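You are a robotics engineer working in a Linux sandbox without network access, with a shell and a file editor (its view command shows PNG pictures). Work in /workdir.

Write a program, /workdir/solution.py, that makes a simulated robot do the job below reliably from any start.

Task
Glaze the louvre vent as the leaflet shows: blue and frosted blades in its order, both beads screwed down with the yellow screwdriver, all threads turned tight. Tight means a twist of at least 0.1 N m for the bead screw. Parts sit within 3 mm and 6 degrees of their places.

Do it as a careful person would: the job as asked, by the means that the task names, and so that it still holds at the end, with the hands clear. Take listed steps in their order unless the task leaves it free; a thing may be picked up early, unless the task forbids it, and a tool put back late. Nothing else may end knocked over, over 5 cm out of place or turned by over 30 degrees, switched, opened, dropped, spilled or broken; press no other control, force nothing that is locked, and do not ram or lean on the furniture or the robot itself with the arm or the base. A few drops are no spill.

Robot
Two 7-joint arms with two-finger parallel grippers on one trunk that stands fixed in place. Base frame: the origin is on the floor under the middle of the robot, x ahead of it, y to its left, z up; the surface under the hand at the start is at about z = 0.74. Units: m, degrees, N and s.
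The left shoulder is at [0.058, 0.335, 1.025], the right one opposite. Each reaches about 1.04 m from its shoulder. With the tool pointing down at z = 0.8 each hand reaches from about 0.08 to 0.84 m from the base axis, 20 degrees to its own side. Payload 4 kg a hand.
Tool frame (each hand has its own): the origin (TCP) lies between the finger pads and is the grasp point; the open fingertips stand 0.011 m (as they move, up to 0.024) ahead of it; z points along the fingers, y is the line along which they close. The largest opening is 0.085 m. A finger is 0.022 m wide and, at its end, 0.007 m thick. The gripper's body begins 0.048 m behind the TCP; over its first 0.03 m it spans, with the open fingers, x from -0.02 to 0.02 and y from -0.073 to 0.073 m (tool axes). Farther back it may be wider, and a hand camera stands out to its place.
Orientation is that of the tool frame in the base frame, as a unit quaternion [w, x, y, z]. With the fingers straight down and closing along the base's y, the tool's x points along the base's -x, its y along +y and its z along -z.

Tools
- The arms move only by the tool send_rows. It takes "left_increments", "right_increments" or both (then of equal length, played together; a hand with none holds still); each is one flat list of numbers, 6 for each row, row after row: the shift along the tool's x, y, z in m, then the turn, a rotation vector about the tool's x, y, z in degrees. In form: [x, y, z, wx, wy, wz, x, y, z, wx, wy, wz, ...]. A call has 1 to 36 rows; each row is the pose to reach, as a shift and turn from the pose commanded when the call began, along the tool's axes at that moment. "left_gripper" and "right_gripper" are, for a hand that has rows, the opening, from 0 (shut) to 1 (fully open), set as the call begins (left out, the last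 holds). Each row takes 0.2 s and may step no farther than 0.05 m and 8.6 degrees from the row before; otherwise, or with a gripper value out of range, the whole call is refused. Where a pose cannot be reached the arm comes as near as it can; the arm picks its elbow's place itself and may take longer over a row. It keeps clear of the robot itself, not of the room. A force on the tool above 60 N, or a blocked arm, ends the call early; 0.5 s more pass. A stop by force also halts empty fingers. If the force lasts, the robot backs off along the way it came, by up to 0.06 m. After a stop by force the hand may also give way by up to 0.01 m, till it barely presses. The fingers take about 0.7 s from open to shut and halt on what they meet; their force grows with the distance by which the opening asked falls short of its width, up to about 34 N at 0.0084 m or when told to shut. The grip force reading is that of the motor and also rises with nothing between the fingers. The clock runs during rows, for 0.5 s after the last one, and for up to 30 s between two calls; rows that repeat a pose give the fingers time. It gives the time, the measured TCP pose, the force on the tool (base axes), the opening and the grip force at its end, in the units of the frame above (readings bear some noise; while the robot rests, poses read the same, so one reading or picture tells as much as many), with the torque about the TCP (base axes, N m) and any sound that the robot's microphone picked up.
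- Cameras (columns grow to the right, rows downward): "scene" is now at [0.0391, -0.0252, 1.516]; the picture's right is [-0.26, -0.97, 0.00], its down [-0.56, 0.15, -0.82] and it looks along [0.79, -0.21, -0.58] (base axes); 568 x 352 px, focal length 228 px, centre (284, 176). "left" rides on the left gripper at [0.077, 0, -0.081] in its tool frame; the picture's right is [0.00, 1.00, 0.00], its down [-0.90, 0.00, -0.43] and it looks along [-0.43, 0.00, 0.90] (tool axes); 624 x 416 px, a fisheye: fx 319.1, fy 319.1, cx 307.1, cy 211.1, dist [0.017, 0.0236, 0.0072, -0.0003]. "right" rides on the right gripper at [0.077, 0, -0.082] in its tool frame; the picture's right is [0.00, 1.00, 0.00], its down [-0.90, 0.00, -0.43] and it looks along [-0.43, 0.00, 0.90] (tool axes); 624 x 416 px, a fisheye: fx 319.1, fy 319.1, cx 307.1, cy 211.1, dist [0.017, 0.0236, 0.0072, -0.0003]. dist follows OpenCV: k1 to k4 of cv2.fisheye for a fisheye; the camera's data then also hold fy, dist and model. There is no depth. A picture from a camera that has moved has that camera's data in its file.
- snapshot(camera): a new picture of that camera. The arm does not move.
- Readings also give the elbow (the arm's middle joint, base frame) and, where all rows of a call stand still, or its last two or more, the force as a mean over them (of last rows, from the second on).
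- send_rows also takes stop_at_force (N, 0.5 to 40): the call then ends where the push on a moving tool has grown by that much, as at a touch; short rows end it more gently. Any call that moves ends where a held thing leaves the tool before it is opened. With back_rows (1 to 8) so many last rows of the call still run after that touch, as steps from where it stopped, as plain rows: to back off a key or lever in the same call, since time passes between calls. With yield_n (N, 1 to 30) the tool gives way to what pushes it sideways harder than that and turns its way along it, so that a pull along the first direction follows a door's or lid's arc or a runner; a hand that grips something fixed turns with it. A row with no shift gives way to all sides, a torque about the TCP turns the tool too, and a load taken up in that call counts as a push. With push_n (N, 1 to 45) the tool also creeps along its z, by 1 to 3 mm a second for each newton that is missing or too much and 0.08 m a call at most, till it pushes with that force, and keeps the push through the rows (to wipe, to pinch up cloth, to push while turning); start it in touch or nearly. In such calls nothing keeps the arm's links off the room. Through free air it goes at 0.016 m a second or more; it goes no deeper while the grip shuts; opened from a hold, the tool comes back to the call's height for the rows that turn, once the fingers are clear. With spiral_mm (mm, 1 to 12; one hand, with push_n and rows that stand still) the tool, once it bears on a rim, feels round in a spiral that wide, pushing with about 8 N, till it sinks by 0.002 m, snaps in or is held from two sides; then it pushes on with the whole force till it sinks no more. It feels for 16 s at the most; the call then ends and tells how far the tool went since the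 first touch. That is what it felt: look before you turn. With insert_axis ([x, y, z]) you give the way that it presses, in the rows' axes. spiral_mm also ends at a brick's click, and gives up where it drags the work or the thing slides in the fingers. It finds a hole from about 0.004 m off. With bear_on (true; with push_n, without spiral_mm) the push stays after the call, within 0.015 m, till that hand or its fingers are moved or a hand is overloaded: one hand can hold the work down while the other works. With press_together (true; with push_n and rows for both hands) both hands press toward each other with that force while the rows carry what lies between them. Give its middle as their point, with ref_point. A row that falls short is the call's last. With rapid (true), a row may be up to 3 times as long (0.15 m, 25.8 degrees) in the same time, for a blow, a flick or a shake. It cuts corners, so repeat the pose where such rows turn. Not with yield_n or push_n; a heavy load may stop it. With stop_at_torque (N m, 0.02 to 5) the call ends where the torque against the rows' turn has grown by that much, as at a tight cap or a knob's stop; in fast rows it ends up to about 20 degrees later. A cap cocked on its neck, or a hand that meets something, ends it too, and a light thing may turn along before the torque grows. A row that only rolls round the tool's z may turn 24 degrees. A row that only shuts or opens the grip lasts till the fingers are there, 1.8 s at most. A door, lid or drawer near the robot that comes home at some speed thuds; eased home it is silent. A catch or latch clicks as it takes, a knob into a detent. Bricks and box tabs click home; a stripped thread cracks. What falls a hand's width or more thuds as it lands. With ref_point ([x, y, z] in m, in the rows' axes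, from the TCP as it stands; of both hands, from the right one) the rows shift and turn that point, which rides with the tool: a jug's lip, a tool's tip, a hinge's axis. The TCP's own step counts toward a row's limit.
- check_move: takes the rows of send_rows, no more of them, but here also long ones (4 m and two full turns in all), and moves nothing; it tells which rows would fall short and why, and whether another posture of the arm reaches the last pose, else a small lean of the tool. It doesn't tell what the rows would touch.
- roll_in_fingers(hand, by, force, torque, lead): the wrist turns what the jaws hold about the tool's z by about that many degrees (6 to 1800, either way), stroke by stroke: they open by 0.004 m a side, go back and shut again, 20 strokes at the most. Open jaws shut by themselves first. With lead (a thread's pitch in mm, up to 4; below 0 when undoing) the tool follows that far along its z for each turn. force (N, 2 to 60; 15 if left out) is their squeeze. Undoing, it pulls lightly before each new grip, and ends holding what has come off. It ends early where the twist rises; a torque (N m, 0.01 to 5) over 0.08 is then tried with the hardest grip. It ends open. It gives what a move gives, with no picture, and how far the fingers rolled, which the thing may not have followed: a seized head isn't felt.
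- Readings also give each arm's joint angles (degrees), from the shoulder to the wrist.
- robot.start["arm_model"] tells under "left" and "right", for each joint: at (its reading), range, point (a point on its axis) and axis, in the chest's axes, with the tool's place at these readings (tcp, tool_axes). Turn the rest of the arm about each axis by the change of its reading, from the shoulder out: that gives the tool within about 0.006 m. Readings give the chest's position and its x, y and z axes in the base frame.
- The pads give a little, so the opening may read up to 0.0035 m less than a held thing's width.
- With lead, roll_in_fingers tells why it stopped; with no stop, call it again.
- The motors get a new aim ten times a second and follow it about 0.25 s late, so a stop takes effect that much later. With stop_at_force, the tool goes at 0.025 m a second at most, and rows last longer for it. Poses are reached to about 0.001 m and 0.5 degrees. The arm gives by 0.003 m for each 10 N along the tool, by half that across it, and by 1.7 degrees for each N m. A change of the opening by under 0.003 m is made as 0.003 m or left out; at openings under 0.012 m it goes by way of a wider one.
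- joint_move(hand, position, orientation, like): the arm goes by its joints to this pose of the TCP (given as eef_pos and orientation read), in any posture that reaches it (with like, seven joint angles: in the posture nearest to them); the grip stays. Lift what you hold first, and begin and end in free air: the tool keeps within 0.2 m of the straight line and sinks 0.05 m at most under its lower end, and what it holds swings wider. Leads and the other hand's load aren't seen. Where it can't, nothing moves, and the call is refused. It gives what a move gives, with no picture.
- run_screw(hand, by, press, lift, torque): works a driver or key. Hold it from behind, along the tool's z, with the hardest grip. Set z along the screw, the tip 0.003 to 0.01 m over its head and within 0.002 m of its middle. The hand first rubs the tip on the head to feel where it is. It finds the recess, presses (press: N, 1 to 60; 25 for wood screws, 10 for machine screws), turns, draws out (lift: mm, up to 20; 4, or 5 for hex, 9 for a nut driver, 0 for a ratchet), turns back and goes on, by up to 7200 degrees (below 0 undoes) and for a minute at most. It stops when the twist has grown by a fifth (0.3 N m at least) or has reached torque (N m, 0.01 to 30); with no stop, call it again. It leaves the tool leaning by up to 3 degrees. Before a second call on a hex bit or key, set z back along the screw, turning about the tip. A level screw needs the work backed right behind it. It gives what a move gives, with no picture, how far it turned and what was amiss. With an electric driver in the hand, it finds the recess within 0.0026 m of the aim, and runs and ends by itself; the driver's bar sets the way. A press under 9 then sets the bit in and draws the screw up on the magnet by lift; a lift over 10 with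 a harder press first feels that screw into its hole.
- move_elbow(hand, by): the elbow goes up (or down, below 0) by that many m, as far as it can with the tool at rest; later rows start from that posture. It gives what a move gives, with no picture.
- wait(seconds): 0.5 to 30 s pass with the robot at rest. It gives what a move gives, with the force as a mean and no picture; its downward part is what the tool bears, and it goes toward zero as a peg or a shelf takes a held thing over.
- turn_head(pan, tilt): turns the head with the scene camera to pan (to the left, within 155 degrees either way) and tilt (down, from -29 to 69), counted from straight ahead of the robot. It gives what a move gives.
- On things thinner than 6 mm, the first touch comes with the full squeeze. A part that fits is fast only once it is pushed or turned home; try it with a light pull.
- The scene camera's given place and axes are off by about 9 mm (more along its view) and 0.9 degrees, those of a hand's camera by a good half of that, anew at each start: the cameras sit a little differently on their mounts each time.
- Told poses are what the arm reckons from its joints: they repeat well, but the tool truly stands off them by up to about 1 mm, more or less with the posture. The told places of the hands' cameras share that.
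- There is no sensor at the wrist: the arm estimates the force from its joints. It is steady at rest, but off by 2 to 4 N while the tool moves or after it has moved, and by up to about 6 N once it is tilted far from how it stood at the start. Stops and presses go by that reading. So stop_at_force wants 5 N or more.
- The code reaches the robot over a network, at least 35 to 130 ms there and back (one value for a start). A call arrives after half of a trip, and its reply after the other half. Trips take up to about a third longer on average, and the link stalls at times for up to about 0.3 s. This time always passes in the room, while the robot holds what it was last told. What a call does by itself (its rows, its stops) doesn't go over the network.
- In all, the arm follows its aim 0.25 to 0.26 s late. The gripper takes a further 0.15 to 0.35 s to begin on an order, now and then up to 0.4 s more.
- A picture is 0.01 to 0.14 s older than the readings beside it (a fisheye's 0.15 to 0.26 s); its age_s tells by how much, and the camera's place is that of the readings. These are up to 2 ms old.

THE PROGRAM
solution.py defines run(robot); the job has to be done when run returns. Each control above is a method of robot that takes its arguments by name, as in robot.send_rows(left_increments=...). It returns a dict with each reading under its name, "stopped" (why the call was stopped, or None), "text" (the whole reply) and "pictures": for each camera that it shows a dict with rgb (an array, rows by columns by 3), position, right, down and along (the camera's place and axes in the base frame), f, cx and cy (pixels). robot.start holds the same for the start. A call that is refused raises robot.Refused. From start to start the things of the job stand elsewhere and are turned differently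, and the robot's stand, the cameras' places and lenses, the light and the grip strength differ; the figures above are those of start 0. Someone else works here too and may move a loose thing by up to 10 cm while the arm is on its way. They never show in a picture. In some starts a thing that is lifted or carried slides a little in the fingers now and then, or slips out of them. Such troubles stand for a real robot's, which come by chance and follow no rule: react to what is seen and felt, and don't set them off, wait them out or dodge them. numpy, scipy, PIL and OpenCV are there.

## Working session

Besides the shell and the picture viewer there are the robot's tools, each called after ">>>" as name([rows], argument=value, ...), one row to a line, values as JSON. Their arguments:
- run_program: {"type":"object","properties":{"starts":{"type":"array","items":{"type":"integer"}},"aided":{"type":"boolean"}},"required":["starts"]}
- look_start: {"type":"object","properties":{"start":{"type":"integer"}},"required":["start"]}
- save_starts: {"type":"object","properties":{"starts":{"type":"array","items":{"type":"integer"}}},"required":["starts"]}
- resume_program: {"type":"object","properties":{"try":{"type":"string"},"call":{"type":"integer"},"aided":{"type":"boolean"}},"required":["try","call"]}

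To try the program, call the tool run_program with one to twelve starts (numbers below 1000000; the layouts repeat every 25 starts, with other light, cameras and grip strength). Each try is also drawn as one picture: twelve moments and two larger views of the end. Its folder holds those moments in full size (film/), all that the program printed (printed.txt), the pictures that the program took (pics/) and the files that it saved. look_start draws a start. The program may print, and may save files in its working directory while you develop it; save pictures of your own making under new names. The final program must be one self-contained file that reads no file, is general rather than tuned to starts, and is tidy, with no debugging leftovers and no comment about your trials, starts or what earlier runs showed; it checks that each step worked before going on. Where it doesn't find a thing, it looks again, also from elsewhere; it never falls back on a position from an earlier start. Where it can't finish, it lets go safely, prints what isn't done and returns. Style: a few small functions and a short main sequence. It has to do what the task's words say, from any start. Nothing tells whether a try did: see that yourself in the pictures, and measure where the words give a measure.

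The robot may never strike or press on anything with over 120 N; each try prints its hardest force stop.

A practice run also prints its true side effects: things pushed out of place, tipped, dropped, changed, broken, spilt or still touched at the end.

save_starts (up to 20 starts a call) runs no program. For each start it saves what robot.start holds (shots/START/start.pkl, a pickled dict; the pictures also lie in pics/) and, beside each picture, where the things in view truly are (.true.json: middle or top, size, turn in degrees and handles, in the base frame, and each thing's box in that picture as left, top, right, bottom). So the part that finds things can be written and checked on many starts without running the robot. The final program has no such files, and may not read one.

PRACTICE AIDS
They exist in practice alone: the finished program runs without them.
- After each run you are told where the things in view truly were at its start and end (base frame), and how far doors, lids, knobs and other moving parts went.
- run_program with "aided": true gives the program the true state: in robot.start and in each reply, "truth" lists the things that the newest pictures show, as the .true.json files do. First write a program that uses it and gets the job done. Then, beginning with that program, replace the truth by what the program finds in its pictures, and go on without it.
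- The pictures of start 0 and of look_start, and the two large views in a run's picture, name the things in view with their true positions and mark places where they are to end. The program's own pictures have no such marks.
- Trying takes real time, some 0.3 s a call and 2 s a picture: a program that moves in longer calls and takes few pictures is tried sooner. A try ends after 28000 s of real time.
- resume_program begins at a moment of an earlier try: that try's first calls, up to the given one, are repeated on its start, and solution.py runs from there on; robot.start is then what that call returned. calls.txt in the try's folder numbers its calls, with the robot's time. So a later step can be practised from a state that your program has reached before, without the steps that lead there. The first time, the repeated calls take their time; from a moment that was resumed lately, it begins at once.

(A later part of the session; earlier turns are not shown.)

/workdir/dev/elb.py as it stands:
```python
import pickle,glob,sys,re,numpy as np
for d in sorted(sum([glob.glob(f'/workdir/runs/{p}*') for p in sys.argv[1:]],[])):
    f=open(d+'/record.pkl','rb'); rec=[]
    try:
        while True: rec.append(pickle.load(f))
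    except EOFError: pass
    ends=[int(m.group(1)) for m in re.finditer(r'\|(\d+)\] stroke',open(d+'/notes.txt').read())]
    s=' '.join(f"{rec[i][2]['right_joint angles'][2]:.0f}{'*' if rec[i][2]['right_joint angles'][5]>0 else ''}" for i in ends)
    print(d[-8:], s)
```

>>> run_program(starts=[126,128,129,131,132,134,136,138,141,143,146,147])

```text
start 126: the program ran to its end; ended at 1080 s after 651 calls; force stops 0; side effects: none; picture: runs/036_start126/film.png
truly, at the start (base frame, m): blue blade middle [0.695, 0.296, 0.79], turned -90.0 degrees; frosted blade middle [0.695, 0.26, 0.79], turned -90.0 degrees; frosted blade middle [0.695, 0.368, 0.79], turned -90.0 degrees; blue blade middle [0.695, 0.332, 0.79], turned -90.0 degrees; frosted blade middle [0.695, 0.44, 0.79], turned -90.0 degrees; blue blade middle [0.695, 0.404, 0.79], turned -90.0 degrees; glazing bead middle [0.695, -0.165, 0.768], turned 0.0 degrees; glazing bead middle [0.695, -0.225, 0.768], turned 0.0 degrees; bead screw middle [0.517, -0.292, 0.744], turned -54.0 degrees; bead screw middle [0.564, -0.078, 0.764], turned 138.0 degrees; cross screwdriver middle [0.74, -0.31, 0.77], turned 0.0 degrees; louvre frame middle [0.72, 0.05, 0.79], turned -90.0 degrees; louvre job board middle [0.695, 0.05, 0.755], turned -90.0 degrees
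truly, at the end (base frame, m): blue blade middle [0.721, 0.149, 0.789], turned 90.0 degrees; frosted blade middle [0.72, 0.109, 0.789], turned 90.0 degrees; frosted blade middle [0.721, 0.069, 0.789], turned 90.0 degrees; blue blade middle [0.721, 0.029, 0.789], turned 90.0 degrees; frosted blade middle [0.721, -0.011, 0.789], turned 90.0 degrees; blue blade middle [0.72, -0.051, 0.789], turned 90.0 degrees; glazing bead middle [0.803, 0.049, 0.824], turned 90.0 degrees; glazing bead middle [0.639, 0.05, 0.824], turned 90.0 degrees; bead screw middle [0.638, 0.049, 0.824], turned 108.0 degrees; bead screw middle [0.802, 0.049, 0.824], turned 75.0 degrees; cross screwdriver middle [0.744, -0.307, 0.77], turned 0.0 degrees; louvre frame middle [0.72, 0.049, 0.79], turned -90.0 degrees; louvre job board middle [0.695, 0.05, 0.755], turned -90.0 degrees; louvre leaflet middle [1.036, -0.14, 0.873], turned -91.0 degrees
The far screw is down and stands against about 0.67 N m.
The near screw is down and stands against about 0.51 N m.

start 128: the program ran to its end; ended at 992 s after 619 calls; force stops 0; side effects: none; picture: runs/036_start128/film.png
truly, at the start (base frame, m): blue blade middle [0.745, 0.146, 0.79], turned -90.0 degrees; frosted blade middle [0.745, 0.11, 0.79], turned -90.0 degrees; frosted blade middle [0.745, 0.218, 0.79], turned -90.0 degrees; blue blade middle [0.745, 0.182, 0.79], turned -90.0 degrees; frosted blade middle [0.745, 0.29, 0.79], turned -90.0 degrees; blue blade middle [0.745, 0.254, 0.79], turned -90.0 degrees; glazing bead middle [0.745, -0.315, 0.768], turned 0.0 degrees; glazing bead middle [0.745, -0.375, 0.768], turned 0.0 degrees; bead screw middle [0.609, -0.245, 0.764], turned 4.0 degrees; bead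 screw middle [0.662, -0.484, 0.764], turned 60.0 degrees; louvre frame middle [0.77, -0.1, 0.79], turned -90.0 degrees; louvre job board middle [0.745, -0.1, 0.755], turned -90.0 degrees
truly, at the end (base frame, m): blue blade middle [0.77, -0.001, 0.789], turned 90.0 degrees; frosted blade middle [0.771, -0.041, 0.789], turned 90.0 degrees; frosted blade middle [0.771, -0.081, 0.789], turned 90.0 degrees; blue blade middle [0.771, -0.121, 0.789], turned 90.0 degrees; frosted blade middle [0.771, -0.161, 0.789], turned 90.0 degrees; blue blade middle [0.771, -0.201, 0.789], turned 90.0 degrees; glazing bead middle [0.853, -0.1, 0.824], turned 90.0 degrees; glazing bead middle [0.689, -0.101, 0.824], turned 90.0 degrees; bead screw middle [0.853, -0.101, 0.824], turned -57.0 degrees; bead screw middle [0.689, -0.101, 0.824], turned 4.0 degrees; cross screwdriver middle [0.793, -0.456, 0.77], turned 0.0 degrees; louvre frame middle [0.771, -0.101, 0.79], turned -90.0 degrees; louvre job board middle [0.745, -0.1, 0.755], turned -90.0 degrees; louvre leaflet middle [1.076, -0.393, 0.873], turned -102.0 degrees
The far screw is down and stands against about 0.61 N m.
The near screw is down and stands against about 0.65 N m.

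start 129: the program ran to its end; ended at 967 s after 632 calls; force stops 0; side effects: none; picture: runs/036_start129/film.png
truly, at the start (base frame, m): blue blade middle [0.695, 0.096, 0.79], turned -90.0 degrees; frosted blade middle [0.695, 0.06, 0.79], turned -90.0 degrees; frosted blade middle [0.695, 0.168, 0.79], turned -90.0 degrees; blue blade middle [0.695, 0.132, 0.79], turned -90.0 degrees; frosted blade middle [0.695, 0.24, 0.79], turned -90.0 degrees; blue blade middle [0.695, 0.204, 0.79], turned -90.0 degrees; glazing bead middle [0.695, -0.365, 0.768], turned 0.0 degrees; glazing bead middle [0.695, -0.425, 0.768], turned 0.0 degrees; bead screw middle [0.61, -0.508, 0.764], turned 106.0 degrees; louvre job board middle [0.695, -0.15, 0.755], turned -90.0 degrees; louvre frame middle [0.72, -0.15, 0.79], turned -90.0 degrees
truly, at the end (base frame, m): blue blade middle [0.721, -0.051, 0.789], turned 90.0 degrees; frosted blade middle [0.72, -0.091, 0.789], turned 90.0 degrees; frosted blade middle [0.72, -0.131, 0.789], turned 90.0 degrees; blue blade middle [0.72, -0.171, 0.789], turned 90.0 degrees; frosted blade middle [0.719, -0.211, 0.789], turned 90.0 degrees; blue blade middle [0.719, -0.251, 0.789], turned 90.0 degrees; glazing bead middle [0.802, -0.151, 0.824], turned 90.0 degrees; glazing bead middle [0.638, -0.15, 0.824], turned 90.0 degrees; bead screw middle [0.802, -0.151, 0.824], turned 93.0 degrees; bead screw middle [0.638, -0.15, 0.824], turned 61.0 degrees; cross screwdriver middle [0.743, -0.507, 0.77], turned 0.0 degrees; louvre frame middle [0.72, -0.151, 0.79], turned -90.0 degrees; louvre job board middle [0.695, -0.15, 0.755], turned -90.0 degrees; louvre leaflet middle [1.068, -0.428, 0.873], turned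 -86.0 degrees
The far screw is down and stands against about 0.50 N m.
The near screw is down and stands against about 0.61 N m.

start 131: the program ran to its end; ended at 1359 s after 786 calls; force stops 0; side effects: none; picture: runs/036_start131/film.png
truly, at the start (base frame, m): blue blade middle [0.745, 0.146, 0.79], turned -90.0 degrees; frosted blade middle [0.745, 0.11, 0.79], turned -90.0 degrees; frosted blade middle [0.745, 0.218, 0.79], turned -90.0 degrees; blue blade middle [0.745, 0.182, 0.79], turned -90.0 degrees; frosted blade middle [0.745, 0.29, 0.79], turned -90.0 degrees; blue blade middle [0.745, 0.254, 0.79], turned -90.0 degrees; glazing bead middle [0.745, -0.315, 0.768], turned 0.0 degrees; glazing bead middle [0.745, -0.375, 0.768], turned 0.0 degrees; bead screw middle [0.573, -0.21, 0.749], turned 76.0 degrees; bead screw middle [0.571, -0.279, 0.744], turned 62.0 degrees
truly, at the end (base frame, m): blue blade middle [0.771, -0.001, 0.789], turned 90.0 degrees; frosted blade middle [0.771, -0.041, 0.789], turned 90.0 degrees; frosted blade middle [0.77, -0.081, 0.789], turned 90.0 degrees; blue blade middle [0.77, -0.12, 0.789], turned 90.0 degrees; frosted blade middle [0.77, -0.161, 0.789], turned 90.0 degrees; blue blade middle [0.77, -0.201, 0.789], turned 90.0 degrees; glazing bead middle [0.852, -0.101, 0.824], turned 90.0 degrees; glazing bead middle [0.688, -0.1, 0.824], turned 90.0 degrees; bead screw middle [0.852, -0.101, 0.824], turned 22.0 degrees; bead screw middle [0.688, -0.1, 0.824], turned -121.0 degrees; cross screwdriver middle [0.786, -0.458, 0.768], turned 8.0 degrees; louvre frame middle [0.77, -0.1, 0.79], turned -90.0 degrees; louvre job board middle [0.745, -0.1, 0.755], turned -90.0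 degrees
tightening the far screw: stopped in row 4 (right hand): the held thing left the tool; the commanded pose is now the measured one
The far screw is down and stands against about 0.75 N m.
tightening the near screw: the right hand does not hold the screwdriver
tightening the near screw: the right hand does not hold the screwdriver
tightening the near screw: the right hand does not hold the screwdriver
tightening the near screw: the right hand does not hold the screwdriver
tightening the near screw: the right hand does not hold the screwdriver
tightening the near screw: the right hand does not hold the screwdriver
Not done: tightening the near screw, putting the screwdriver back

start 132: the program ran to its end; ended at 770 s after 474 calls; force stops 0; side effects: none; picture: runs/036_start132/film.png
truly, at the start (base frame, m): blue blade middle [0.695, 0.196, 0.79], turned -90.0 degrees; frosted blade middle [0.695, 0.16, 0.79], turned -90.0 degrees; frosted blade middle [0.695, 0.268, 0.79], turned -90.0 degrees; blue blade middle [0.695, 0.232, 0.79], turned -90.0 degrees; frosted blade middle [0.695, 0.34, 0.79], turned -90.0 degrees; blue blade middle [0.695, 0.304, 0.79], turned -90.0 degrees; glazing bead middle [0.695, -0.265, 0.768], turned 0.0 degrees; glazing bead middle [0.695, -0.325, 0.768], turned 0.0 degrees; bead screw middle [0.641, -0.368, 0.764], turned 161.0 degrees; louvre frame middle [0.72, -0.05, 0.79], turned -90.0 degrees
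truly, at the end (base frame, m): blue blade middle [0.721, 0.05, 0.789], turned 90.0 degrees; frosted blade middle [0.721, 0.01, 0.789], turned 90.0 degrees; frosted blade middle [0.721, -0.03, 0.789], turned 90.0 degrees; blue blade middle [0.721, -0.07, 0.789], turned 90.0 degrees; frosted blade middle [0.721, -0.11, 0.789], turned 90.0 degrees; blue blade middle [0.721, -0.15, 0.789], turned 90.0 degrees; glazing bead middle [0.803, -0.05, 0.824], turned 90.0 degrees; glazing bead middle [0.638, -0.05, 0.824], turned 90.0 degrees; bead screw middle [0.802, -0.05, 0.828], turned 173.0 degrees; bead screw middle [0.603, -0.462, 0.759], turned -137.0 degrees; cross screwdriver middle [0.74, -0.41, 0.77], turned 0.0 degrees; louvre frame middle [0.72, -0.05, 0.79], turned -90.0 degrees; louvre job board middle [0.695, -0.05, 0.755], turned -90.0 degrees; louvre leaflet middle [1.035, -0.386, 0.873], turned -75.0 degrees
blade 6: stopped in row 5 (left hand): the held thing left the tool; the commanded pose is now the measured one
blade 6: stopped in row 5 (left hand): the held thing left the tool; the commanded pose is now the measured one
near screw: stopped in row 6 (right hand): the held thing left the tool; the commanded pose is now the measured one
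near screw: the right hand cannot reach its place
near screw: the right hand cannot reach its place
near screw: the right hand cannot reach its place
near screw: stopped (right hand): the held thing left the tool; the commanded pose is now the measured one
near screw: the right hand does not hold the screw
Not done: near screw, tightening the far screw, tightening the near screw, putting the screwdriver back

start 134: the program ran to its end; ended at 1074 s after 662 calls; force stops 0; side effects: none; picture: runs/036_start134/film.png
truly, at the start (base frame, m): blue blade middle [0.745, 0.196, 0.79], turned -90.0 degrees; frosted blade middle [0.745, 0.16, 0.79], turned -90.0 degrees; frosted blade middle [0.745, 0.268, 0.79], turned -90.0 degrees; blue blade middle [0.745, 0.232, 0.79], turned -90.0 degrees; frosted blade middle [0.745, 0.34, 0.79], turned -90.0 degrees; blue blade middle [0.745, 0.304, 0.79], turned -90.0 degrees; glazing bead middle [0.745, -0.265, 0.768], turned 0.0 degrees; glazing bead middle [0.745, -0.325, 0.768], turned 0.0 degrees; bead screw middle [0.57, -0.235, 0.749], turned -28.0 degrees; bead screw middle [0.599, -0.407, 0.764], turned -178.0 degrees; louvre frame middle [0.77, -0.05, 0.79], turned -90.0 degrees; louvre job board middle [0.745, -0.05, 0.755], turned -90.0 degrees
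truly, at the end (base frame, m): blue blade middle [0.77, 0.049, 0.789], turned 90.0 degrees; frosted blade middle [0.77, 0.009, 0.789], turned 90.0 degrees; frosted blade middle [0.771, -0.031, 0.789], turned 90.0 degrees; blue blade middle [0.771, -0.071, 0.789], turned 90.0 degrees; frosted blade middle [0.77, -0.111, 0.789], turned 90.0 degrees; blue blade middle [0.771, -0.151, 0.789], turned 90.0 degrees; glazing bead middle [0.853, -0.051, 0.824], turned 90.0 degrees; glazing bead middle [0.689, -0.05, 0.824], turned 90.0 degrees; bead screw middle [0.852, -0.051, 0.824], turned -84.0 degrees; bead screw middle [0.688, -0.051, 0.824], turned 130.0 degrees; cross screwdriver middle [0.796, -0.406, 0.77], turned 1.0 degrees; louvre frame middle [0.77, -0.051, 0.79], turned -90.0 degrees; louvre job board middle [0.745, -0.05, 0.755], turned -90.0 degrees; louvre leaflet middle [1.077, -0.3, 0.873], turned -88.0 degrees
The far screw is down and stands against about 0.68 N m.
The near screw is down and stands against about 0.64 N m.

start 136: the program ran to its end; ended at 1058 s after 665 calls; force stops 0; side effects: none; picture: runs/036_start136/film.png
truly, at the start (base frame, m): blue blade middle [0.745, 0.296, 0.79], turned -90.0 degrees; frosted blade middle [0.745, 0.26, 0.79], turned -90.0 degrees; frosted blade middle [0.745, 0.368, 0.79], turned -90.0 degrees; blue blade middle [0.745, 0.332, 0.79], turned -90.0 degrees; frosted blade middle [0.745, 0.44, 0.79], turned -90.0 degrees; blue blade middle [0.745, 0.404, 0.79], turned -90.0 degrees; glazing bead middle [0.745, -0.165, 0.768], turned 0.0 degrees; glazing bead middle [0.745, -0.225, 0.768], turned 0.0 degrees; bead screw middle [0.634, -0.016, 0.764], turned 79.0 degrees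; bead screw middle [0.589, -0.259, 0.764], turned -14.0 degrees
truly, at the end (base frame, m): blue blade middle [0.77, 0.149, 0.789], turned 90.0 degrees; frosted blade middle [0.771, 0.109, 0.789], turned 90.0 degrees; frosted blade middle [0.77, 0.069, 0.789], turned 90.0 degrees; blue blade middle [0.771, 0.029, 0.789], turned 90.0 degrees; frosted blade middle [0.769, -0.011, 0.789], turned 90.0 degrees; blue blade middle [0.769, -0.051, 0.789], turned 90.0 degrees; glazing bead middle [0.853, 0.049, 0.824], turned 90.0 degrees; glazing bead middle [0.688, 0.05, 0.824], turned 90.0 degrees; bead screw middle [0.688, 0.05, 0.824], turned 16.0 degrees; bead screw middle [0.852, 0.049, 0.824], turned -78.0 degrees; cross screwdriver middle [0.793, -0.308, 0.77], turned -1.0 degrees; louvre frame middle [0.77, 0.049, 0.79], turned -90.0 degrees; louvre job board middle [0.745, 0.05, 0.755], turned -90.0 degrees
The far screw is down and stands against about 0.79 N m.
The near screw is down and stands against about 0.65 N m.

start 138: the program ran to its end; ended at 1127 s after 674 calls; force stops 0; side effects: none; picture: runs/036_start138/film.png
truly, at the start (base frame, m): blue blade middle [0.695, 0.246, 0.79], turned -90.0 degrees; frosted blade middle [0.695, 0.21, 0.79], turned -90.0 degrees; frosted blade middle [0.695, 0.318, 0.79], turned -90.0 degrees; blue blade middle [0.695, 0.282, 0.79], turned -90.0 degrees; frosted blade middle [0.695, 0.39, 0.79], turned -90.0 degrees; blue blade middle [0.695, 0.354, 0.79], turned -90.0 degrees; glazing bead middle [0.695, -0.215, 0.768], turned 0.0 degrees; glazing bead middle [0.695, -0.275, 0.768], turned 0.0 degrees; bead screw middle [0.679, -0.41, 0.764], turned 162.0 degrees; bead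 screw middle [0.52, -0.387, 0.744], turned 127.0 degrees
truly, at the end (base frame, m): blue blade middle [0.721, 0.099, 0.789], turned 90.0 degrees; frosted blade middle [0.721, 0.059, 0.789], turned 90.0 degrees; frosted blade middle [0.721, 0.019, 0.789], turned 90.0 degrees; blue blade middle [0.721, -0.021, 0.789], turned 90.0 degrees; frosted blade middle [0.721, -0.061, 0.789], turned 90.0 degrees; blue blade middle [0.721, -0.101, 0.789], turned 90.0 degrees; glazing bead middle [0.803, -0.001, 0.824], turned 90.0 degrees; glazing bead middle [0.638, -0.001, 0.824], turned 90.0 degrees; bead screw middle [0.803, -0.001, 0.824], turned 130.0 degrees; bead screw middle [0.639, -0.001, 0.824], turned -45.0 degrees; cross screwdriver middle [0.739, -0.357, 0.763], turned 0.0 degrees; louvre frame middle [0.721, -0.001, 0.79], turned -90.0 degrees; louvre job board middle [0.695, 0.0, 0.755], turned -90.0 degrees; louvre leaflet middle [1.013, -0.309, 0.873], turned -85.0 degrees
blade 4: stopped in row 5 (left hand): the held thing left the tool; the commanded pose is now the measured one
The far screw is down and stands against about 0.47 N m.
The near screw is down and stands against about 0.50 N m.
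putting the screwdriver back: stopped in row 4 (right hand): the held thing left the tool; the commanded pose is now the measured one
putting the screwdriver back: stopped in row 4 (right hand): the held thing left the tool; the commanded pose is now the measured one

start 141: the program ran to its end; ended at 999 s after 634 calls; force stops 0; side effects: none; picture: runs/036_start141/film.png
truly, at the start (base frame, m): blue blade middle [0.695, 0.246, 0.79], turned -90.0 degrees; frosted blade middle [0.695, 0.21, 0.79], turned -90.0 degrees; frosted blade middle [0.695, 0.318, 0.79], turned -90.0 degrees; blue blade middle [0.695, 0.282, 0.79], turned -90.0 degrees; frosted blade middle [0.695, 0.39, 0.79], turned -90.0 degrees; blue blade middle [0.695, 0.354, 0.79], turned -90.0 degrees; glazing bead middle [0.695, -0.215, 0.768], turned 0.0 degrees; glazing bead middle [0.695, -0.275, 0.768], turned 0.0 degrees; bead screw middle [0.521, -0.394, 0.749], turned -79.0 degrees; bead screw middle [0.553, -0.428, 0.749], turned 127.0 degrees; louvre frame middle [0.72, 0.0, 0.79], turned -90.0 degrees; louvre job board middle [0.695, 0.0, 0.755], turned -90.0 degrees
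truly, at the end (base frame, m): blue blade middle [0.721, 0.1, 0.789], turned 90.0 degrees; frosted blade middle [0.721, -0.06, 0.789], turned 90.0 degrees; frosted blade middle [0.721, 0.06, 0.789], turned 90.0 degrees; blue blade middle [0.72, -0.02, 0.789], turned 90.0 degrees; frosted blade middle [0.721, 0.02, 0.789], turned 90.0 degrees; blue blade middle [0.72, -0.1, 0.789], turned 90.0 degrees; glazing bead middle [0.803, -0.001, 0.824], turned 90.0 degrees; glazing bead middle [0.639, -0.001, 0.824], turned 90.0 degrees; bead screw middle [0.639, 0.0, 0.824], turned -108.0 degrees; bead screw middle [0.803, 0.0, 0.824], turned -172.0 degrees; cross screwdriver middle [0.746, -0.364, 0.77], turned 1.0 degrees; louvre frame middle [0.721, 0.0, 0.79], turned -90.0 degrees; louvre job board middle [0.695, 0.0, 0.755], turned -90.0 degrees; louvre leaflet middle [1.051, -0.178, 0.873], turned -91.0 degrees
The far screw is down and stands against about 0.46 N m.
The near screw is down and stands against about 0.61 N m.

start 143: the program ran to its end; ended at 781 s after 458 calls; force stops 0; side effects: none; picture: runs/036_start143/film.png
truly, at the start (base frame, m): blue blade middle [0.745, 0.246, 0.79], turned -90.0 degrees; frosted blade middle [0.745, 0.21, 0.79], turned -90.0 degrees; frosted blade middle [0.745, 0.318, 0.79], turned -90.0 degrees; blue blade middle [0.745, 0.282, 0.79], turned -90.0 degrees; frosted blade middle [0.745, 0.39, 0.79], turned -90.0 degrees; blue blade middle [0.745, 0.354, 0.79], turned -90.0 degrees; glazing bead middle [0.745, -0.215, 0.768], turned 0.0 degrees; glazing bead middle [0.745, -0.275, 0.768], turned 0.0 degrees; bead screw middle [0.585, -0.38, 0.764], turned 52.0 degrees; bead screw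 middle [0.668, -0.413, 0.764], turned -101.0 degrees
truly, at the end (base frame, m): blue blade middle [0.771, 0.1, 0.789], turned 90.0 degrees; frosted blade middle [0.77, 0.06, 0.789], turned 90.0 degrees; frosted blade middle [0.77, 0.02, 0.789], turned 90.0 degrees; blue blade middle [0.77, -0.02, 0.789], turned 90.0 degrees; frosted blade middle [0.77, -0.06, 0.789], turned 90.0 degrees; blue blade middle [0.77, -0.1, 0.789], turned 90.0 degrees; glazing bead middle [0.852, 0.0, 0.824], turned 90.0 degrees; glazing bead middle [0.688, 0.0, 0.824], turned 90.0 degrees; bead screw middle [0.688, 0.0, 0.828], turned 52.0 degrees; bead screw middle [0.852, 0.0, 0.828], turned -84.0 degrees; cross screwdriver middle [0.737, -0.312, 0.773], turned -165.0 degrees; louvre frame middle [0.77, 0.0, 0.79], turned -90.0 degrees; louvre job board middle [0.745, 0.0, 0.755], turned -90.0 degrees
reading the leaflet: stopped (left hand): the arm was blocked (upper arm on something outside); the commanded pose is now the measured one
blade 4: stopped in row 5 (left hand): the held thing left the tool; the commanded pose is now the measured one
near screw: the screw is no longer where it was
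tightening the far screw: stopped in row 8 (right hand): the held thing left the tool; the commanded pose is now the measured one
tightening the far screw: the right hand cannot reach its place
tightening the far screw: the right hand cannot reach its place
tightening the far screw: the right hand cannot reach its place
tightening the far screw: the right hand cannot reach its place
tightening the far screw: the right hand cannot reach its place
Not done: tightening the far screw, tightening the near screw, putting the screwdriver back

start 146: the program ran to its end; ended at 1013 s after 599 calls; force stops 0; side effects: none; picture: runs/036_start146/film.png
truly, at the start (base frame, m): blue blade middle [0.745, 0.196, 0.79], turned -90.0 degrees; frosted blade middle [0.745, 0.16, 0.79], turned -90.0 degrees; frosted blade middle [0.745, 0.268, 0.79], turned -90.0 degrees; blue blade middle [0.745, 0.232, 0.79], turned -90.0 degrees; frosted blade middle [0.745, 0.34, 0.79], turned -90.0 degrees; blue blade middle [0.745, 0.304, 0.79], turned -90.0 degrees; glazing bead middle [0.745, -0.265, 0.768], turned 0.0 degrees; glazing bead middle [0.745, -0.325, 0.768], turned 0.0 degrees; bead screw middle [0.601, -0.193, 0.764], turned -82.0 degrees; bead screw middle [0.567, -0.301, 0.744], turned -91.0 degrees
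truly, at the end (base frame, m): blue blade middle [0.771, 0.049, 0.789], turned 90.0 degrees; frosted blade middle [0.771, 0.009, 0.789], turned 90.0 degrees; frosted blade middle [0.771, -0.031, 0.789], turned 90.0 degrees; blue blade middle [0.77, -0.071, 0.789], turned 90.0 degrees; frosted blade middle [0.77, -0.111, 0.789], turned 90.0 degrees; blue blade middle [0.769, -0.151, 0.789], turned 90.0 degrees; glazing bead middle [0.852, -0.052, 0.824], turned 90.0 degrees; glazing bead middle [0.688, -0.05, 0.824], turned 89.0 degrees; bead screw middle [0.852, -0.051, 0.824], turned -111.0 degrees; bead screw middle [0.688, -0.05, 0.824], turned 10.0 degrees; cross screwdriver middle [0.796, -0.409, 0.77], turned -1.0 degrees; louvre frame middle [0.77, -0.051, 0.79], turned -90.0 degrees; louvre job board middle [0.745, -0.05, 0.755], turned -90.0 degrees; louvre leaflet middle [1.07, -0.351, 0.873], turned -86.0 degrees
The far screw is down and stands against about 0.60 N m.
The near screw is down and stands against about 0.74 N m.

start 147: the program ran to its end; ended at 1148 s after 720 calls; force stops 0; side effects: none; picture: runs/036_start147/film.png
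truly, at the start (base frame, m): blue blade middle [0.695, 0.296, 0.79], turned -90.0 degrees; frosted blade middle [0.695, 0.26, 0.79], turned -90.0 degrees; frosted blade middle [0.695, 0.368, 0.79], turned -90.0 degrees; blue blade middle [0.695, 0.332, 0.79], turned -90.0 degrees; frosted blade middle [0.695, 0.44, 0.79], turned -90.0 degrees; blue blade middle [0.695, 0.404, 0.79], turned -90.0 degrees; glazing bead middle [0.695, -0.165, 0.768], turned 0.0 degrees; glazing bead middle [0.695, -0.225, 0.768], turned 0.0 degrees; bead screw middle [0.534, 0.019, 0.764], turned -156.0 degrees; bead screw middle [0.529, -0.382, 0.744], turned 168.0 degrees; louvre frame middle [0.72, 0.05, 0.79], turned -90.0 degrees; louvre job board middle [0.695, 0.05, 0.755], turned -90.0 degrees
truly, at the end (base frame, m): blue blade middle [0.721, 0.149, 0.789], turned 90.0 degrees; frosted blade middle [0.72, 0.109, 0.789], turned 90.0 degrees; frosted blade middle [0.719, 0.069, 0.789], turned 90.0 degrees; blue blade middle [0.719, 0.029, 0.789], turned 90.0 degrees; frosted blade middle [0.719, -0.011, 0.789], turned 90.0 degrees; blue blade middle [0.719, -0.051, 0.789], turned 90.0 degrees; glazing bead middle [0.802, 0.049, 0.824], turned 90.0 degrees; glazing bead middle [0.638, 0.05, 0.824], turned 90.0 degrees; bead screw middle [0.802, 0.049, 0.824], turned 163.0 degrees; bead screw middle [0.638, 0.05, 0.824], turned -41.0 degrees; cross screwdriver middle [0.747, -0.306, 0.77], turned -1.0 degrees; louvre frame middle [0.72, 0.049, 0.79], turned -90.0 degrees; louvre job board middle [0.695, 0.05, 0.755], turned -90.0 degrees; louvre leaflet middle [1.026, -0.266, 0.873], turned -90.0 degrees
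The far screw is down and stands against about 0.49 N m.
The near screw is down and stands against about 0.49 N m.
```

```bash
cd /workdir; echo 131; grep -n "driver\|TROUBLE\|STOP\|GAP\|MISS\|REFUSED\|upright\|tight\|thud" runs/036_start131/notes.txt | tail -45 | cut -c1-170; echo 132; grep -n "" runs/036_start132/notes.txt | sed -n '/screw in \[/,$p' | cut -c1-200 | head -70
```

```text
131
69:[328|195] STOP stopped in row 5 (right hand): the force on the tool changed by as much as was asked; the commanded pose now l
71:[331|197] STOP stopped in row 6 (right hand): the force on the tool changed by as much as was asked; the commanded pose now l
80:[368|220] STOP stopped in row 6 (right hand): the force on the tool changed by as much as was asked; the commanded pose now l
83:[379|228] driver 0.6387 0.6981 0.1123 [-0.045 -0.36  -0.049] 0.0
92:[425|262] driver 0.6422 0.677 0.1235 [-0.045 -0.36  -0.049] 0.0
96:[453|276] REFUSED joint_move it found no way there; nothing moved
101:[489|297] driver 0.6328 0.5941 0.1102 [-0.045 -0.36  -0.049] 0.0
102:[501|300] driver near 0.4963 [-0.0435 -0.36   -0.049 ] 1.0 [-26.   70.5 -65.3  39.1  59.   90.6 170.5]
103:[507|304] STOP stopped in row 4 (right hand): the held thing left the tool; the commanded pose is now the measured one
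104:[507|304] TROUBLE tightening the far screw stopped in row 4 (right hand): the held thing left the tool; the commanded pose is now the measured one
105:[523|310] driver 0.6721 0.5552 0.0826 [-0.054 -0.351 -0.049] 0.0
106:[535|313] driver near 0.4886 [-0.052  -0.3525 -0.049 ] 1.0 [-27.1  69.8 -66.4  43.   59.4  90.  168.2]
107:[550|320] upright [-40.4  49.6 -39.5 116.3  22.3 -59.6  18.9]
236:[786|488] stroke tight [0.0925 0.4315 0.6027]
245:[802|502] stroke tight [0.0925 0.4315 0.6027]
247:[802|503] tight [  7.4  52.   -1.9  91.6  26.4 -47.7 -13.4] [  14.7   67.2   16.9   64.  -108.1   62.3   43.2]
397:[1043|684] GAP 0.0283
398:[1043|684] TROUBLE tightening the near screw the right hand does not hold the screwdriver
399:[1050|687] REFUSED joint_move it found no way there; nothing moved
400:[1072|693] STOP stopped in row 7 (right hand): the force on the tool changed by as much as was asked; the commanded pose now l
401:[1086|698] driver 0.6639 0.6235 0.1232 [-0.046 -0.36  -0.049] 4.0
402:[1096|701] driver near 0.5097 [-0.0445 -0.3604 -0.049 ] 5.0 [  -3.8   60.2   24.2   41.8  -21.1   80.9 -156.5]
403:[1101|704] GAP 0.0296
404:[1101|704] TROUBLE tightening the near screw the right hand does not hold the screwdriver
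405:[1127|711] STOP stopped in row 7 (right hand): the force on the tool changed by as much as was asked; the commanded pose now l
406:[1140|716] driver 0.6678 0.6448 0.1238 [-0.045 -0.361 -0.049] 4.0
407:[1151|719] driver near 0.5265 [-0.0439 -0.3619 -0.049 ] 5.0 [  -4.2   60.5   23.6   41.   -21.    81.3 -156.6]
408:[1155|722] GAP 0.0296
409:[1155|722] TROUBLE tightening the near screw the right hand does not hold the screwdriver
410:[1182|729] STOP stopped in row 7 (right hand): the force on the tool changed by as much as was asked; the commanded pose now l
411:[1195|734] driver 0.6671 0.6585 0.1368 [-0.044 -0.363 -0.049] 4.0
412:[1206|737] driver near 0.5274 [-0.0434 -0.364  -0.049 ] 5.0 [  -4.2   60.9   24.4   40.2  -21.3   81.9 -156.5]
413:[1210|740] GAP 0.0296
414:[1210|740] TROUBLE tightening the near screw the right hand does not hold the screwdriver
415:[1236|747] STOP stopped in row 7 (right hand): the force on the tool changed by as much as was asked; the commanded pose now l
416:[1250|752] driver 0.6538 0.6167 0.1067 [-0.047 -0.366 -0.049] 4.0
417:[1261|755] driver near 0.513 [-0.045  -0.3664 -0.049 ] 5.0 [  -4.5   60.4   23.7   41.2  -20.5   81.1 -156.4]
418:[1265|758] GAP 0.03
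419:[1265|758] TROUBLE tightening the near screw the right hand does not hold the screwdriver
420:[1291|765] STOP stopped in row 7 (right hand): the force on the tool changed by as much as was asked; the commanded pose now l
421:[1305|770] driver 0.6502 0.6425 0.1263 [-0.048 -0.366 -0.049] 4.0
422:[1316|773] driver near 0.525 [-0.0465 -0.3659 -0.049 ] 5.0 [  -4.3   60.3   24.3   41.6  -21.3   81.1 -155.9]
423:[1321|776] GAP 0.03
424:[1321|776] TROUBLE tightening the near screw the right hand does not hold the screwdriver
425:[1346|783] STOP stopped in row 7 (right hand): the force on the tool changed by as much as was asked; the commanded pose now l
132
102:[446|276] screw in [-0.0006  0.007  -0.    ]
103:[454|282] driver 0.6381 0.596 0.1276 [-0.047 -0.36  -0.049] 0.0
104:[461|288] screw [-0.0174 -0.1125 -0.056 ] 0.0837 [-0.0341 -0.095  -0.061 ] [0. 0. 1.]
105:[466|292] screw [-0.0497 -0.0998 -0.056 ] 0.0957 [-0.0616 -0.1027 -0.073 ] [-0.9633  0.1699  0.2079]
106:[474|298] screw [-0.1325 -0.4288 -0.056 ] 0.6612 [-0.1333 -0.4394 -0.073 ] [-0.1699 -0.9633  0.2079]
107:[474|298] room 0.0105
108:[483|301] screw near 0.7278 [-0.1333 -0.4379 -0.073 ] -97.0 [ -36.2   52.8  -35.1   81.7   33.5   56.3 -107.4]
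109:[491|306] REFUSED joint_move it found no way there; nothing moved
110:[493|308] EXTRA [('heard', 'thud')]
111:[493|308] STOP stopped in row 6 (right hand): the held thing left the tool; the commanded pose is now the measured one
112:[493|308] TROUBLE near screw stopped in row 6 (right hand): the held thing left the tool; the commanded pose is now the measured one
113:[502|314] head 0.0043 [-0.006   0.0036 -0.    ]
114:[502|314] screw in None
115:[509|320] driver 0.6531 0.5812 0.1285 [-0.046 -0.36  -0.049] 0.0
116:[516|326] screw [-0.0182 -0.1125 -0.056 ] 0.0812 [-0.0338 -0.0965 -0.073 ] [-0.9633  0.1699  0.2079]
117:[521|330] screw [ 0.0219  0.0415 -0.056 ] 0.0678 [ 0.0329  0.06   -0.046 ] [0. 0. 1.]
118:[526|334] screw [-0.0172  0.0412 -0.056 ] 0.0616 [-0.0139  0.0602 -0.046 ] [0. 0. 1.]
119:[534|340] screw [ 0.0237 -0.4585 -0.056 ] 0.6994 [ 0.0447 -0.4655 -0.073 ] [0.9781 0.     0.2079]
120:[534|340] room 0.0235
121:[541|342] EXTRA [('right hand out of reach, approached as far as the arm can', 'row 7 (row 7: joint 4 at its end (1 is at the shoulder); short by 0.02 m and 0.0 degrees)')]
122:[541|342] MISS right [0.0169 0.0026 0.0752] [0.0003 0.1146 0.0729] [-15.   77.5 -33.8   1.2  33.7 101.6  14.1]
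123:[543|344] screw near 0.7685 [ 0.0422 -0.4654 -0.073 ] -3.0 [-14.9  83.5 -32.5   1.   32.5  95.3  13.6]
124:[548|348] EXTRA [('right hand out of reach, approached as far as the arm can', 'row 2 (row 2: joint 4 at its end (1 is at the shoulder); short by 0.011 m and 0.0 degrees)')]
125:[548|348] MISS right [ 0.0012  0.0015 -0.0962] [ 0.1111 -0.1179 -0.0006] [-14.9  83.1 -21.3   2.2  21.6  95.   10.7]
126:[549|349] EXTRA [('right hand out of reach, approached as far as the arm can', 'row 2 (row 2: joint 4 at its end (1 is at the shoulder); short by 0.024 m and 0.0 degrees)')]
127:[549|349] MISS right [ 0.0036 -0.0004 -0.072 ] [ 0.0973 -0.5759 -0.0015] [-15.1  81.1 -20.6   2.5  20.8  96.4  10.9]
128:[550|350] EXTRA [('right hand out of reach, approached as far as the arm can', 'row 1 (row 1: joint 4 at its end (1 is at the shoulder); short by 0.012 m and 0.0 degrees)')]
129:[550|350] MISS right [ 0.0043  0.0007 -0.0608] [-0.0206 -0.6869 -0.0014] [-14.9  80.7 -20.5   1.   20.7  98.   11.1]
130:[550|350] TROUBLE near screw the right hand cannot reach its place
131:[554|353] EXTRA [('right hand out of reach, approached as far as the arm can', 'row 2 (row 2: joint 4 at its end (1 is at the shoulder); short by 0.025 m and 0.0 degrees)')]
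132:[563|356] EXTRA [('right hand out of reach, approached as far as the arm can', 'row 7 (row 7: joint 4 at its end (1 is at the shoulder); short by 0.019 m and 0.0 degrees)')]
133:[566|358] EXTRA [('heard', 'thud')]
134:[567|359] EXTRA [('right hand out of reach, approached as far as the arm can', 'row 3 (row 3: joint 4 at its end (1 is at the shoulder); short by 0.023 m and 0.0 degrees)')]
135:[574|362] head 0.0055 [-0.0052  0.0104  0.    ]
136:[574|362] screw in None
137:[582|368] driver 0.6333 0.5625 0.1171 [-0.047 -0.36  -0.049] 0.0
138:[589|374] screw [-0.017  -0.1125 -0.056 ] 0.1053 [-0.008  -0.0965 -0.058 ] [0.9781 0.     0.2079]
139:[594|378] screw [-0.0493 -0.1001 -0.056 ] 0.1006 [-0.0624 -0.1033 -0.073 ] [-0.9633  0.1699  0.2079]
140:[600|382] screw [-0.0149  0.041  -0.056 ] 0.064 [-0.0126  0.06   -0.046 ] [0. 0. 1.]
141:[612|392] screw [ 0.0497 -0.449  -0.056 ] 0.4032 [ 0.0524 -0.4581 -0.073 ] [-0.3345  0.9192  0.2079]
142:[612|392] room 0.0151
143:[620|394] EXTRA [('right hand out of reach, approached as far as the arm can', 'row 7 (row 7: joint 4 at its end (1 is at the shoulder); short by 0.013 m and 0.0 degrees)')]
144:[620|394] MISS right [-0.0053  0.0089  0.0715] [ 0.3574  0.3087 -0.001 ] [-15.2  76.2 -35.7   6.   35.1  98.4 121.4]
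145:[622|396] screw near 0.7296 [ 0.0517 -0.4578 -0.073 ] 107.0 [-14.3  83.  -34.6   2.7  34.6  94.8 122.5]
146:[627|400] EXTRA [('right hand out of reach, approached as far as the arm can', 'row 3 (row 3: joint 4 at its end (1 is at the shoulder); short by 0.011 m and 0.0 degrees)')]
147:[627|400] MISS right [-0.0017  0.0027 -0.0744] [0.1369 0.1839 0.0002] [-14.2  81.6 -30.8   2.5  30.5  96.2 119.6]
148:[628|401] EXTRA [('right hand out of reach, approached as far as the arm can', 'row 1 (row 1: joint 4 at its end (1 is at the shoulder); short by 0.011 m and 0.0 degrees)')]
149:[628|401] MISS right [-0.0018  0.0038 -0.0606] [0.2972 0.2074 0.0005] [-13.9  81.  -30.7   1.1  30.5  97.7 120. ]
150:[629|402] EXTRA [('right hand out of reach, approached as far as the arm can', 'row 1 (row 1: joint 4 at its end (1 is at the shoulder); short by 0.009 m and 0.0 degrees)')]
151:[629|402] MISS right [-0.0021  0.0048 -0.0499] [0.4576 0.2309 0.0007] [-14.   80.2 -30.6   1.   30.3  98.5 120.1]
152:[629|402] TROUBLE near screw the right hand cannot reach its place
153:[634|405] EXTRA [('right hand out of reach, approached as far as the arm can', 'row 1 (row 1: joint 4 at its end (1 is at the shoulder); short by 0.01 m and 0.0 degrees)')]
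154:[634|405] REFUSED joint_move it found no way there; nothing moved
155:[650|410] EXTRA [('right hand out of reach, approached as far as the arm can', 'row 7 (row 7: joint 4 at its end (1 is at the shoulder); short by 0.017 m and 0.0 degrees)')]
156:[652|411] EXTRA [('heard', 'thud')]
157:[655|413] EXTRA [('right hand out of reach, approached as far as the arm can', 'row 2 (row 2: joint 4 at its end (1 is at the shoulder); short by 0.01 m and 0.0 degrees)')]
158:[666|416] head 0.0027 [-0.006   0.0052  0.    ]
159:[666|416] screw in None
160:[674|422] driver 0.6339 0.5541 0.1273 [-0.047 -0.36  -0.049] 0.0
161:[684|430] screw [ 0.0263 -0.4514 -0.056 ] 0.4144 [ 0.0397 -0.4626 -0.073 ] [-0.3345 -0.9192  0.2079]
162:[684|430] room 0.0278
163:[694|433] screw near 0.7526 [ 0.0387 -0.4603 -0.073 ] -110.0 [ -18.7   77.7  -31.3   16.5   30.7   88.  -100.2]
164:[700|437] EXTRA [('right hand out of reach, approached as far as the arm can', 'row 6 (row 6: joint 4 at its end (1 is at the shoulder); short by 0.022 m and 0.0 degrees)')]
165:[700|437] MISS right [-0.0003 -0.0013 -0.0214] [-0.0654  0.0941 -0.0002] [-15.   77.8 -29.    1.   29.1 101.1 -95.8]
166:[701|438] EXTRA [('right hand out of reach, approached as far as the arm can', 'row 1 (row 1: joint 4 at its end (1 is at the shoulder); short by 0.011 m and 0.0 degrees)')]
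167:[701|438] MISS right [-0.0003 -0.0017 -0.0113] [-0.638   0.1146 -0.0014] [-15.7  75.9 -29.1   4.   28.9  99.9 -96.6]
168:[702|439] EXTRA [('right hand out of reach, approached as far as the arm can', 'row 1 (row 1: joint 4 at its end (1 is at the shoulder); short by 0.008 m and 1.0 degrees)')]
169:[702|439] MISS right [-0.0014 -0.0023 -0.007 ] [-0.4785  0.0859 -0.001 ] [-15.4  76.2 -28.3   2.3  28.2 101.2 -96.1]
170:[702|439] TROUBLE near screw the right hand cannot reach its place
171:[706|442] EXTRA [('right hand out of reach, approached as far as the arm can', 'row 1 (row 1: joint 4 at its end (1 is at the shoulder); short by 0.01 m and 0.0 degrees)')]
```

```bash
cd /workdir && echo 143; head -6 runs/036_start143/notes.txt | cut -c1-200; grep -n "" runs/036_start143/notes.txt | sed -n '/driver near/,$p' | cut -c1-220 | head -24; echo 138; tail -16 runs/036_start138/notes.txt | cut -c1-200; python dev/elb.py 036
```

```text
143
[0|0] wall 11:36:12
[21|4] frame 0.9942 [0.0464 0.0009 0.0086] 0.1642
[40|16] calibrate right 29 0.1538 [-1.206  -2.712   8.4854 -0.0539  0.4259 -0.064   3.6562 -1.4832 -0.2089] [ 0.7701 -0.0005  0.819 ] -0.0446
[53|18] leaflet [True, False, False, True, False, True]
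[72|30] calibrate left 29 0.2637 [-3.3811  1.9807  5.3508  0.1196 -0.0304  0.015   3.4109 -0.8928 -0.2256] [0.7698 0.     0.819 ] -0.0614
[92|32] EXTRA [('the left upper arm leant on something, up to 71 N', ''), ('hardest press of base, trunk or arm so far', '70 N'), ('stops so far', '1')]
370:[655|378] driver near 0.4548 [-0.0475 -0.3595 -0.049 ] 0.0 [-17.7  65.7 -53.1  44.3  47.2  84.9 163.7]
371:[656|379] EXTRA [('hardest press of base, trunk or arm so far', '70 N'), ('stops so far', '1')]
372:[658|380] EXTRA [('hardest press of base, trunk or arm so far', '70 N'), ('stops so far', '1')]
373:[660|381] EXTRA [('hardest press of base, trunk or arm so far', '70 N'), ('stops so far', '1')]
374:[661|382] EXTRA [('hardest press of base, trunk or arm so far', '70 N'), ('stops so far', '1')]
375:[666|383] EXTRA [('hardest press of base, trunk or arm so far', '70 N'), ('stops so far', '1')]
376:[668|384] EXTRA [('hardest press of base, trunk or arm so far', '70 N'), ('stops so far', '1')]
377:[668|384] STOP stopped in row 8 (right hand): the held thing left the tool; the commanded pose is now the measured one
378:[668|384] TROUBLE tightening the far screw stopped in row 8 (right hand): the held thing left the tool; the commanded pose is now the measured one
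379:[670|385] EXTRA [('hardest press of base, trunk or arm so far', '70 N'), ('stops so far', '1')]
380:[671|386] EXTRA [('hardest press of base, trunk or arm so far', '70 N'), ('stops so far', '1')]
381:[673|387] EXTRA [('hardest press of base, trunk or arm so far', '70 N'), ('stops so far', '1')]
382:[677|388] EXTRA [('hardest press of base, trunk or arm so far', '70 N'), ('stops so far', '1')]
383:[679|389] EXTRA [('hardest press of base, trunk or arm so far', '70 N'), ('stops so far', '1')]
384:[679|390] driver 0.4729 0.5161 0.0706 [ 0.036 -0.292 -0.049] -164.0
385:[683|391] EXTRA [('hardest press of base, trunk or arm so far', '70 N'), ('stops so far', '1')]
386:[686|392] EXTRA [('right hand out of reach, approached as far as the arm can', 'row 8 (row 8: joint 4 at its end (1 is at the shoulder); short by 0.041 m and 0.0 degrees)'), ('hardest press of base, trunk or arm so f
387:[686|392] MISS right [0.0325 0.0066 0.0258] [ 0.0641 -0.4539  0.0171] [  2.3  75.6 -35.4   2.1  35.1 102.3  12.5]
388:[687|393] EXTRA [('right hand out of reach, approached as far as the arm can', 'row 1 (row 1: joint 4 at its end (1 is at the shoulder); short by 0.039 m and 1.0 degrees)'), ('hardest press of base, trunk or arm so f
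389:[687|393] MISS right [0.0307 0.0068 0.0222] [ 0.0641 -0.4539  0.0171] [  2.6  76.2 -35.3   1.1  35.1 102.4  12.8]
390:[688|394] EXTRA [('right hand out of reach, approached as far as the arm can', 'row 1 (row 1: joint 4 at its end (1 is at the shoulder); short by 0.036 m and 1.0 degrees)'), ('hardest press of base, trunk or arm so f
391:[688|394] MISS right [0.0294 0.0064 0.0201] [ 0.0962 -0.6809  0.0171] [  2.6  76.4 -35.3   1.2  35.1 102.   12.8]
392:[688|395] driver near 0.5255 [ 0.0315 -0.2943 -0.049 ] -164.0 [  2.6  76.4 -35.3   1.2  35.1 102.   12.8]
393:[689|396] EXTRA [('right hand out of reach, approached as far as the arm can', 'row 1 (row 1: joint 4 at its end (1 is at the shoulder); short by 0.01 m and 1.0 degrees)'), ('hardest press of base, trunk or arm so fa
138
[1018|628] STOP stopped in row 4 (right hand): the held thing left the tool; the commanded pose is now the measured one
[1018|628] TROUBLE putting the screwdriver back stopped in row 4 (right hand): the held thing left the tool; the commanded pose is now the measured one
[1035|636] driver 0.7062 0.5735 0.1788 [-0.107 -0.417 -0.049] 16.0
[1035|636] driver back [-0.061  -0.0569  0.    ] 15.0
[1037|638] driver 0.6887 0.557 0.1658 [-0.107 -0.417 -0.049] 16.0
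[1046|641] driver near 0.5499 [-0.1036 -0.4145 -0.049 ] 16.0 [  -8.    43.     1.9   76.    -1.4   61.4 -154. ]
[1052|645] STOP stopped in row 4 (right hand): the held thing left the tool; the commanded pose is now the measured one
[1052|645] TROUBLE putting the screwdriver back stopped in row 4 (right hand): the held thing left the tool; the commanded pose is now the measured one
[1069|653] driver 0.6446 0.5508 0.1537 [-0.113 -0.417 -0.049] 16.0
[1069|653] driver back [-0.067  -0.0568  0.    ] 15.0
[1071|655] driver 0.6445 0.5499 0.1417 [-0.113 -0.417 -0.049] 16.0
[1080|658] driver near 0.5714 [-0.1088 -0.4153 -0.049 ] 17.0 [  -7.5   42.     3.1   78.1   -2.2   60.1 -153.3]
[1109|667] STOP stopped in row 7 (right hand): the force on the tool changed by as much as was asked; the commanded pose now l
[1125|672] driver 0.6734 0.644 0.1077 [-0.049 -0.356 -0.049] 0.0
[1125|672] driver back [-0.0019  0.003   0.    ] -1.0
[1127|674] end wall 12:19:25 cpu 55.0707
start126 -18 -14 -15 -15 -17 -14 -15 -14 -16 -15 -16 -15 -18 -22 -23 -24 -26 -22 -26 -34 -33 -34 -34 -33 -34 -33 -32 -32 -35 -33 -36 -34 -35 -35 -34 -33 -34 -16 -33
start128 -8 -10 -11 -14 -16 -16 -15 -15 -15 -17 -22 -22 -24 -25 -26 -24 -24 -18 -33 -33 -12 -33 -33 -34 -33 -33 -33 -32 -33 -33 -34 -33 -33 -33 -32 -13 -29
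start129 -13 -15 -17 -16 -19 -21 -22 -23 -25 -22 -23 -25 -25 -27 -27 -27 -26 -18 -28 -23 -24 -24 -22 -23 -24 -12 -29 -26 -27 -28 -30 -27 -28 -24 -23 -21 -27 -27
start131 -12 -16 -15 -14 -15 -16 -16 -13 -11 -10 -12 -6 -8 -6 -7 -8 -8 -4 15 -2 18 11 10 9 8 9 10 8 8 9 8 9 10 9 11 11 14
start132 
start134 -11 -10 -10 -13 -12 -14 -14 -12 -14 -15 -14 -14 -10 -7 -5 -3 -6 7 10 4 3 0 -0 9 8 5 3 3 -3 1 1 -5 1 -13 -6 4 -3 4 -3
start136 -15 -16 -17 -19 -18 -21 -21 -20 -14 -16 -15 -14 -16 -19 -13 -17 -13 -8 -16 -17 -20 -22 -23 -27 -30 -29 -32 -32 -33 -30 -32 -30 -31 -30 -29 -30 -29 -30 -30 -30 -30 -31 -29
start138 -26 -26 -26 -26 -30 -30 -33 -30 -34 -34 -34 -34 -37 -36 -37 -37 -33 -25 -31 -29 -29 -32 -34 -32 -30 -33 -33 -30 -32 -30 -32 -30 -30 -32 -17
start141 -19 -16 -15 -16 -16 -13 -14 -18 -20 -23 -23 -24 -24 -27 -26 -25 -27 -25 -14 -33 -33 -33 -33 -32 -33 -34 -32 -32 -33 -34 -33 -33 -33 -33 -34 -33 -28
start143 
start146 -24 -26 -26 -24 -22 -26 -28 -30 -30 -31 -30 -31 -32 -33 -31 -32 -32 -27 -23 -28 -27 -34 -36 -34 -34 -34 -35 -36 -34 -36 -36 -36 -34 -32 -27
start147 -14 -15 -15 -17 -16 -16 -16 -14 -16 -17 -18 -16 -15 -15 -13 -10 -9 -3 -6 2 2 -6 -6 -15 -16 -6 -14 -15 -14 -16 -6 -25 -28 -32 -18 -13 -34 -34 -36 -35 -36 -37 -35 -15
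```

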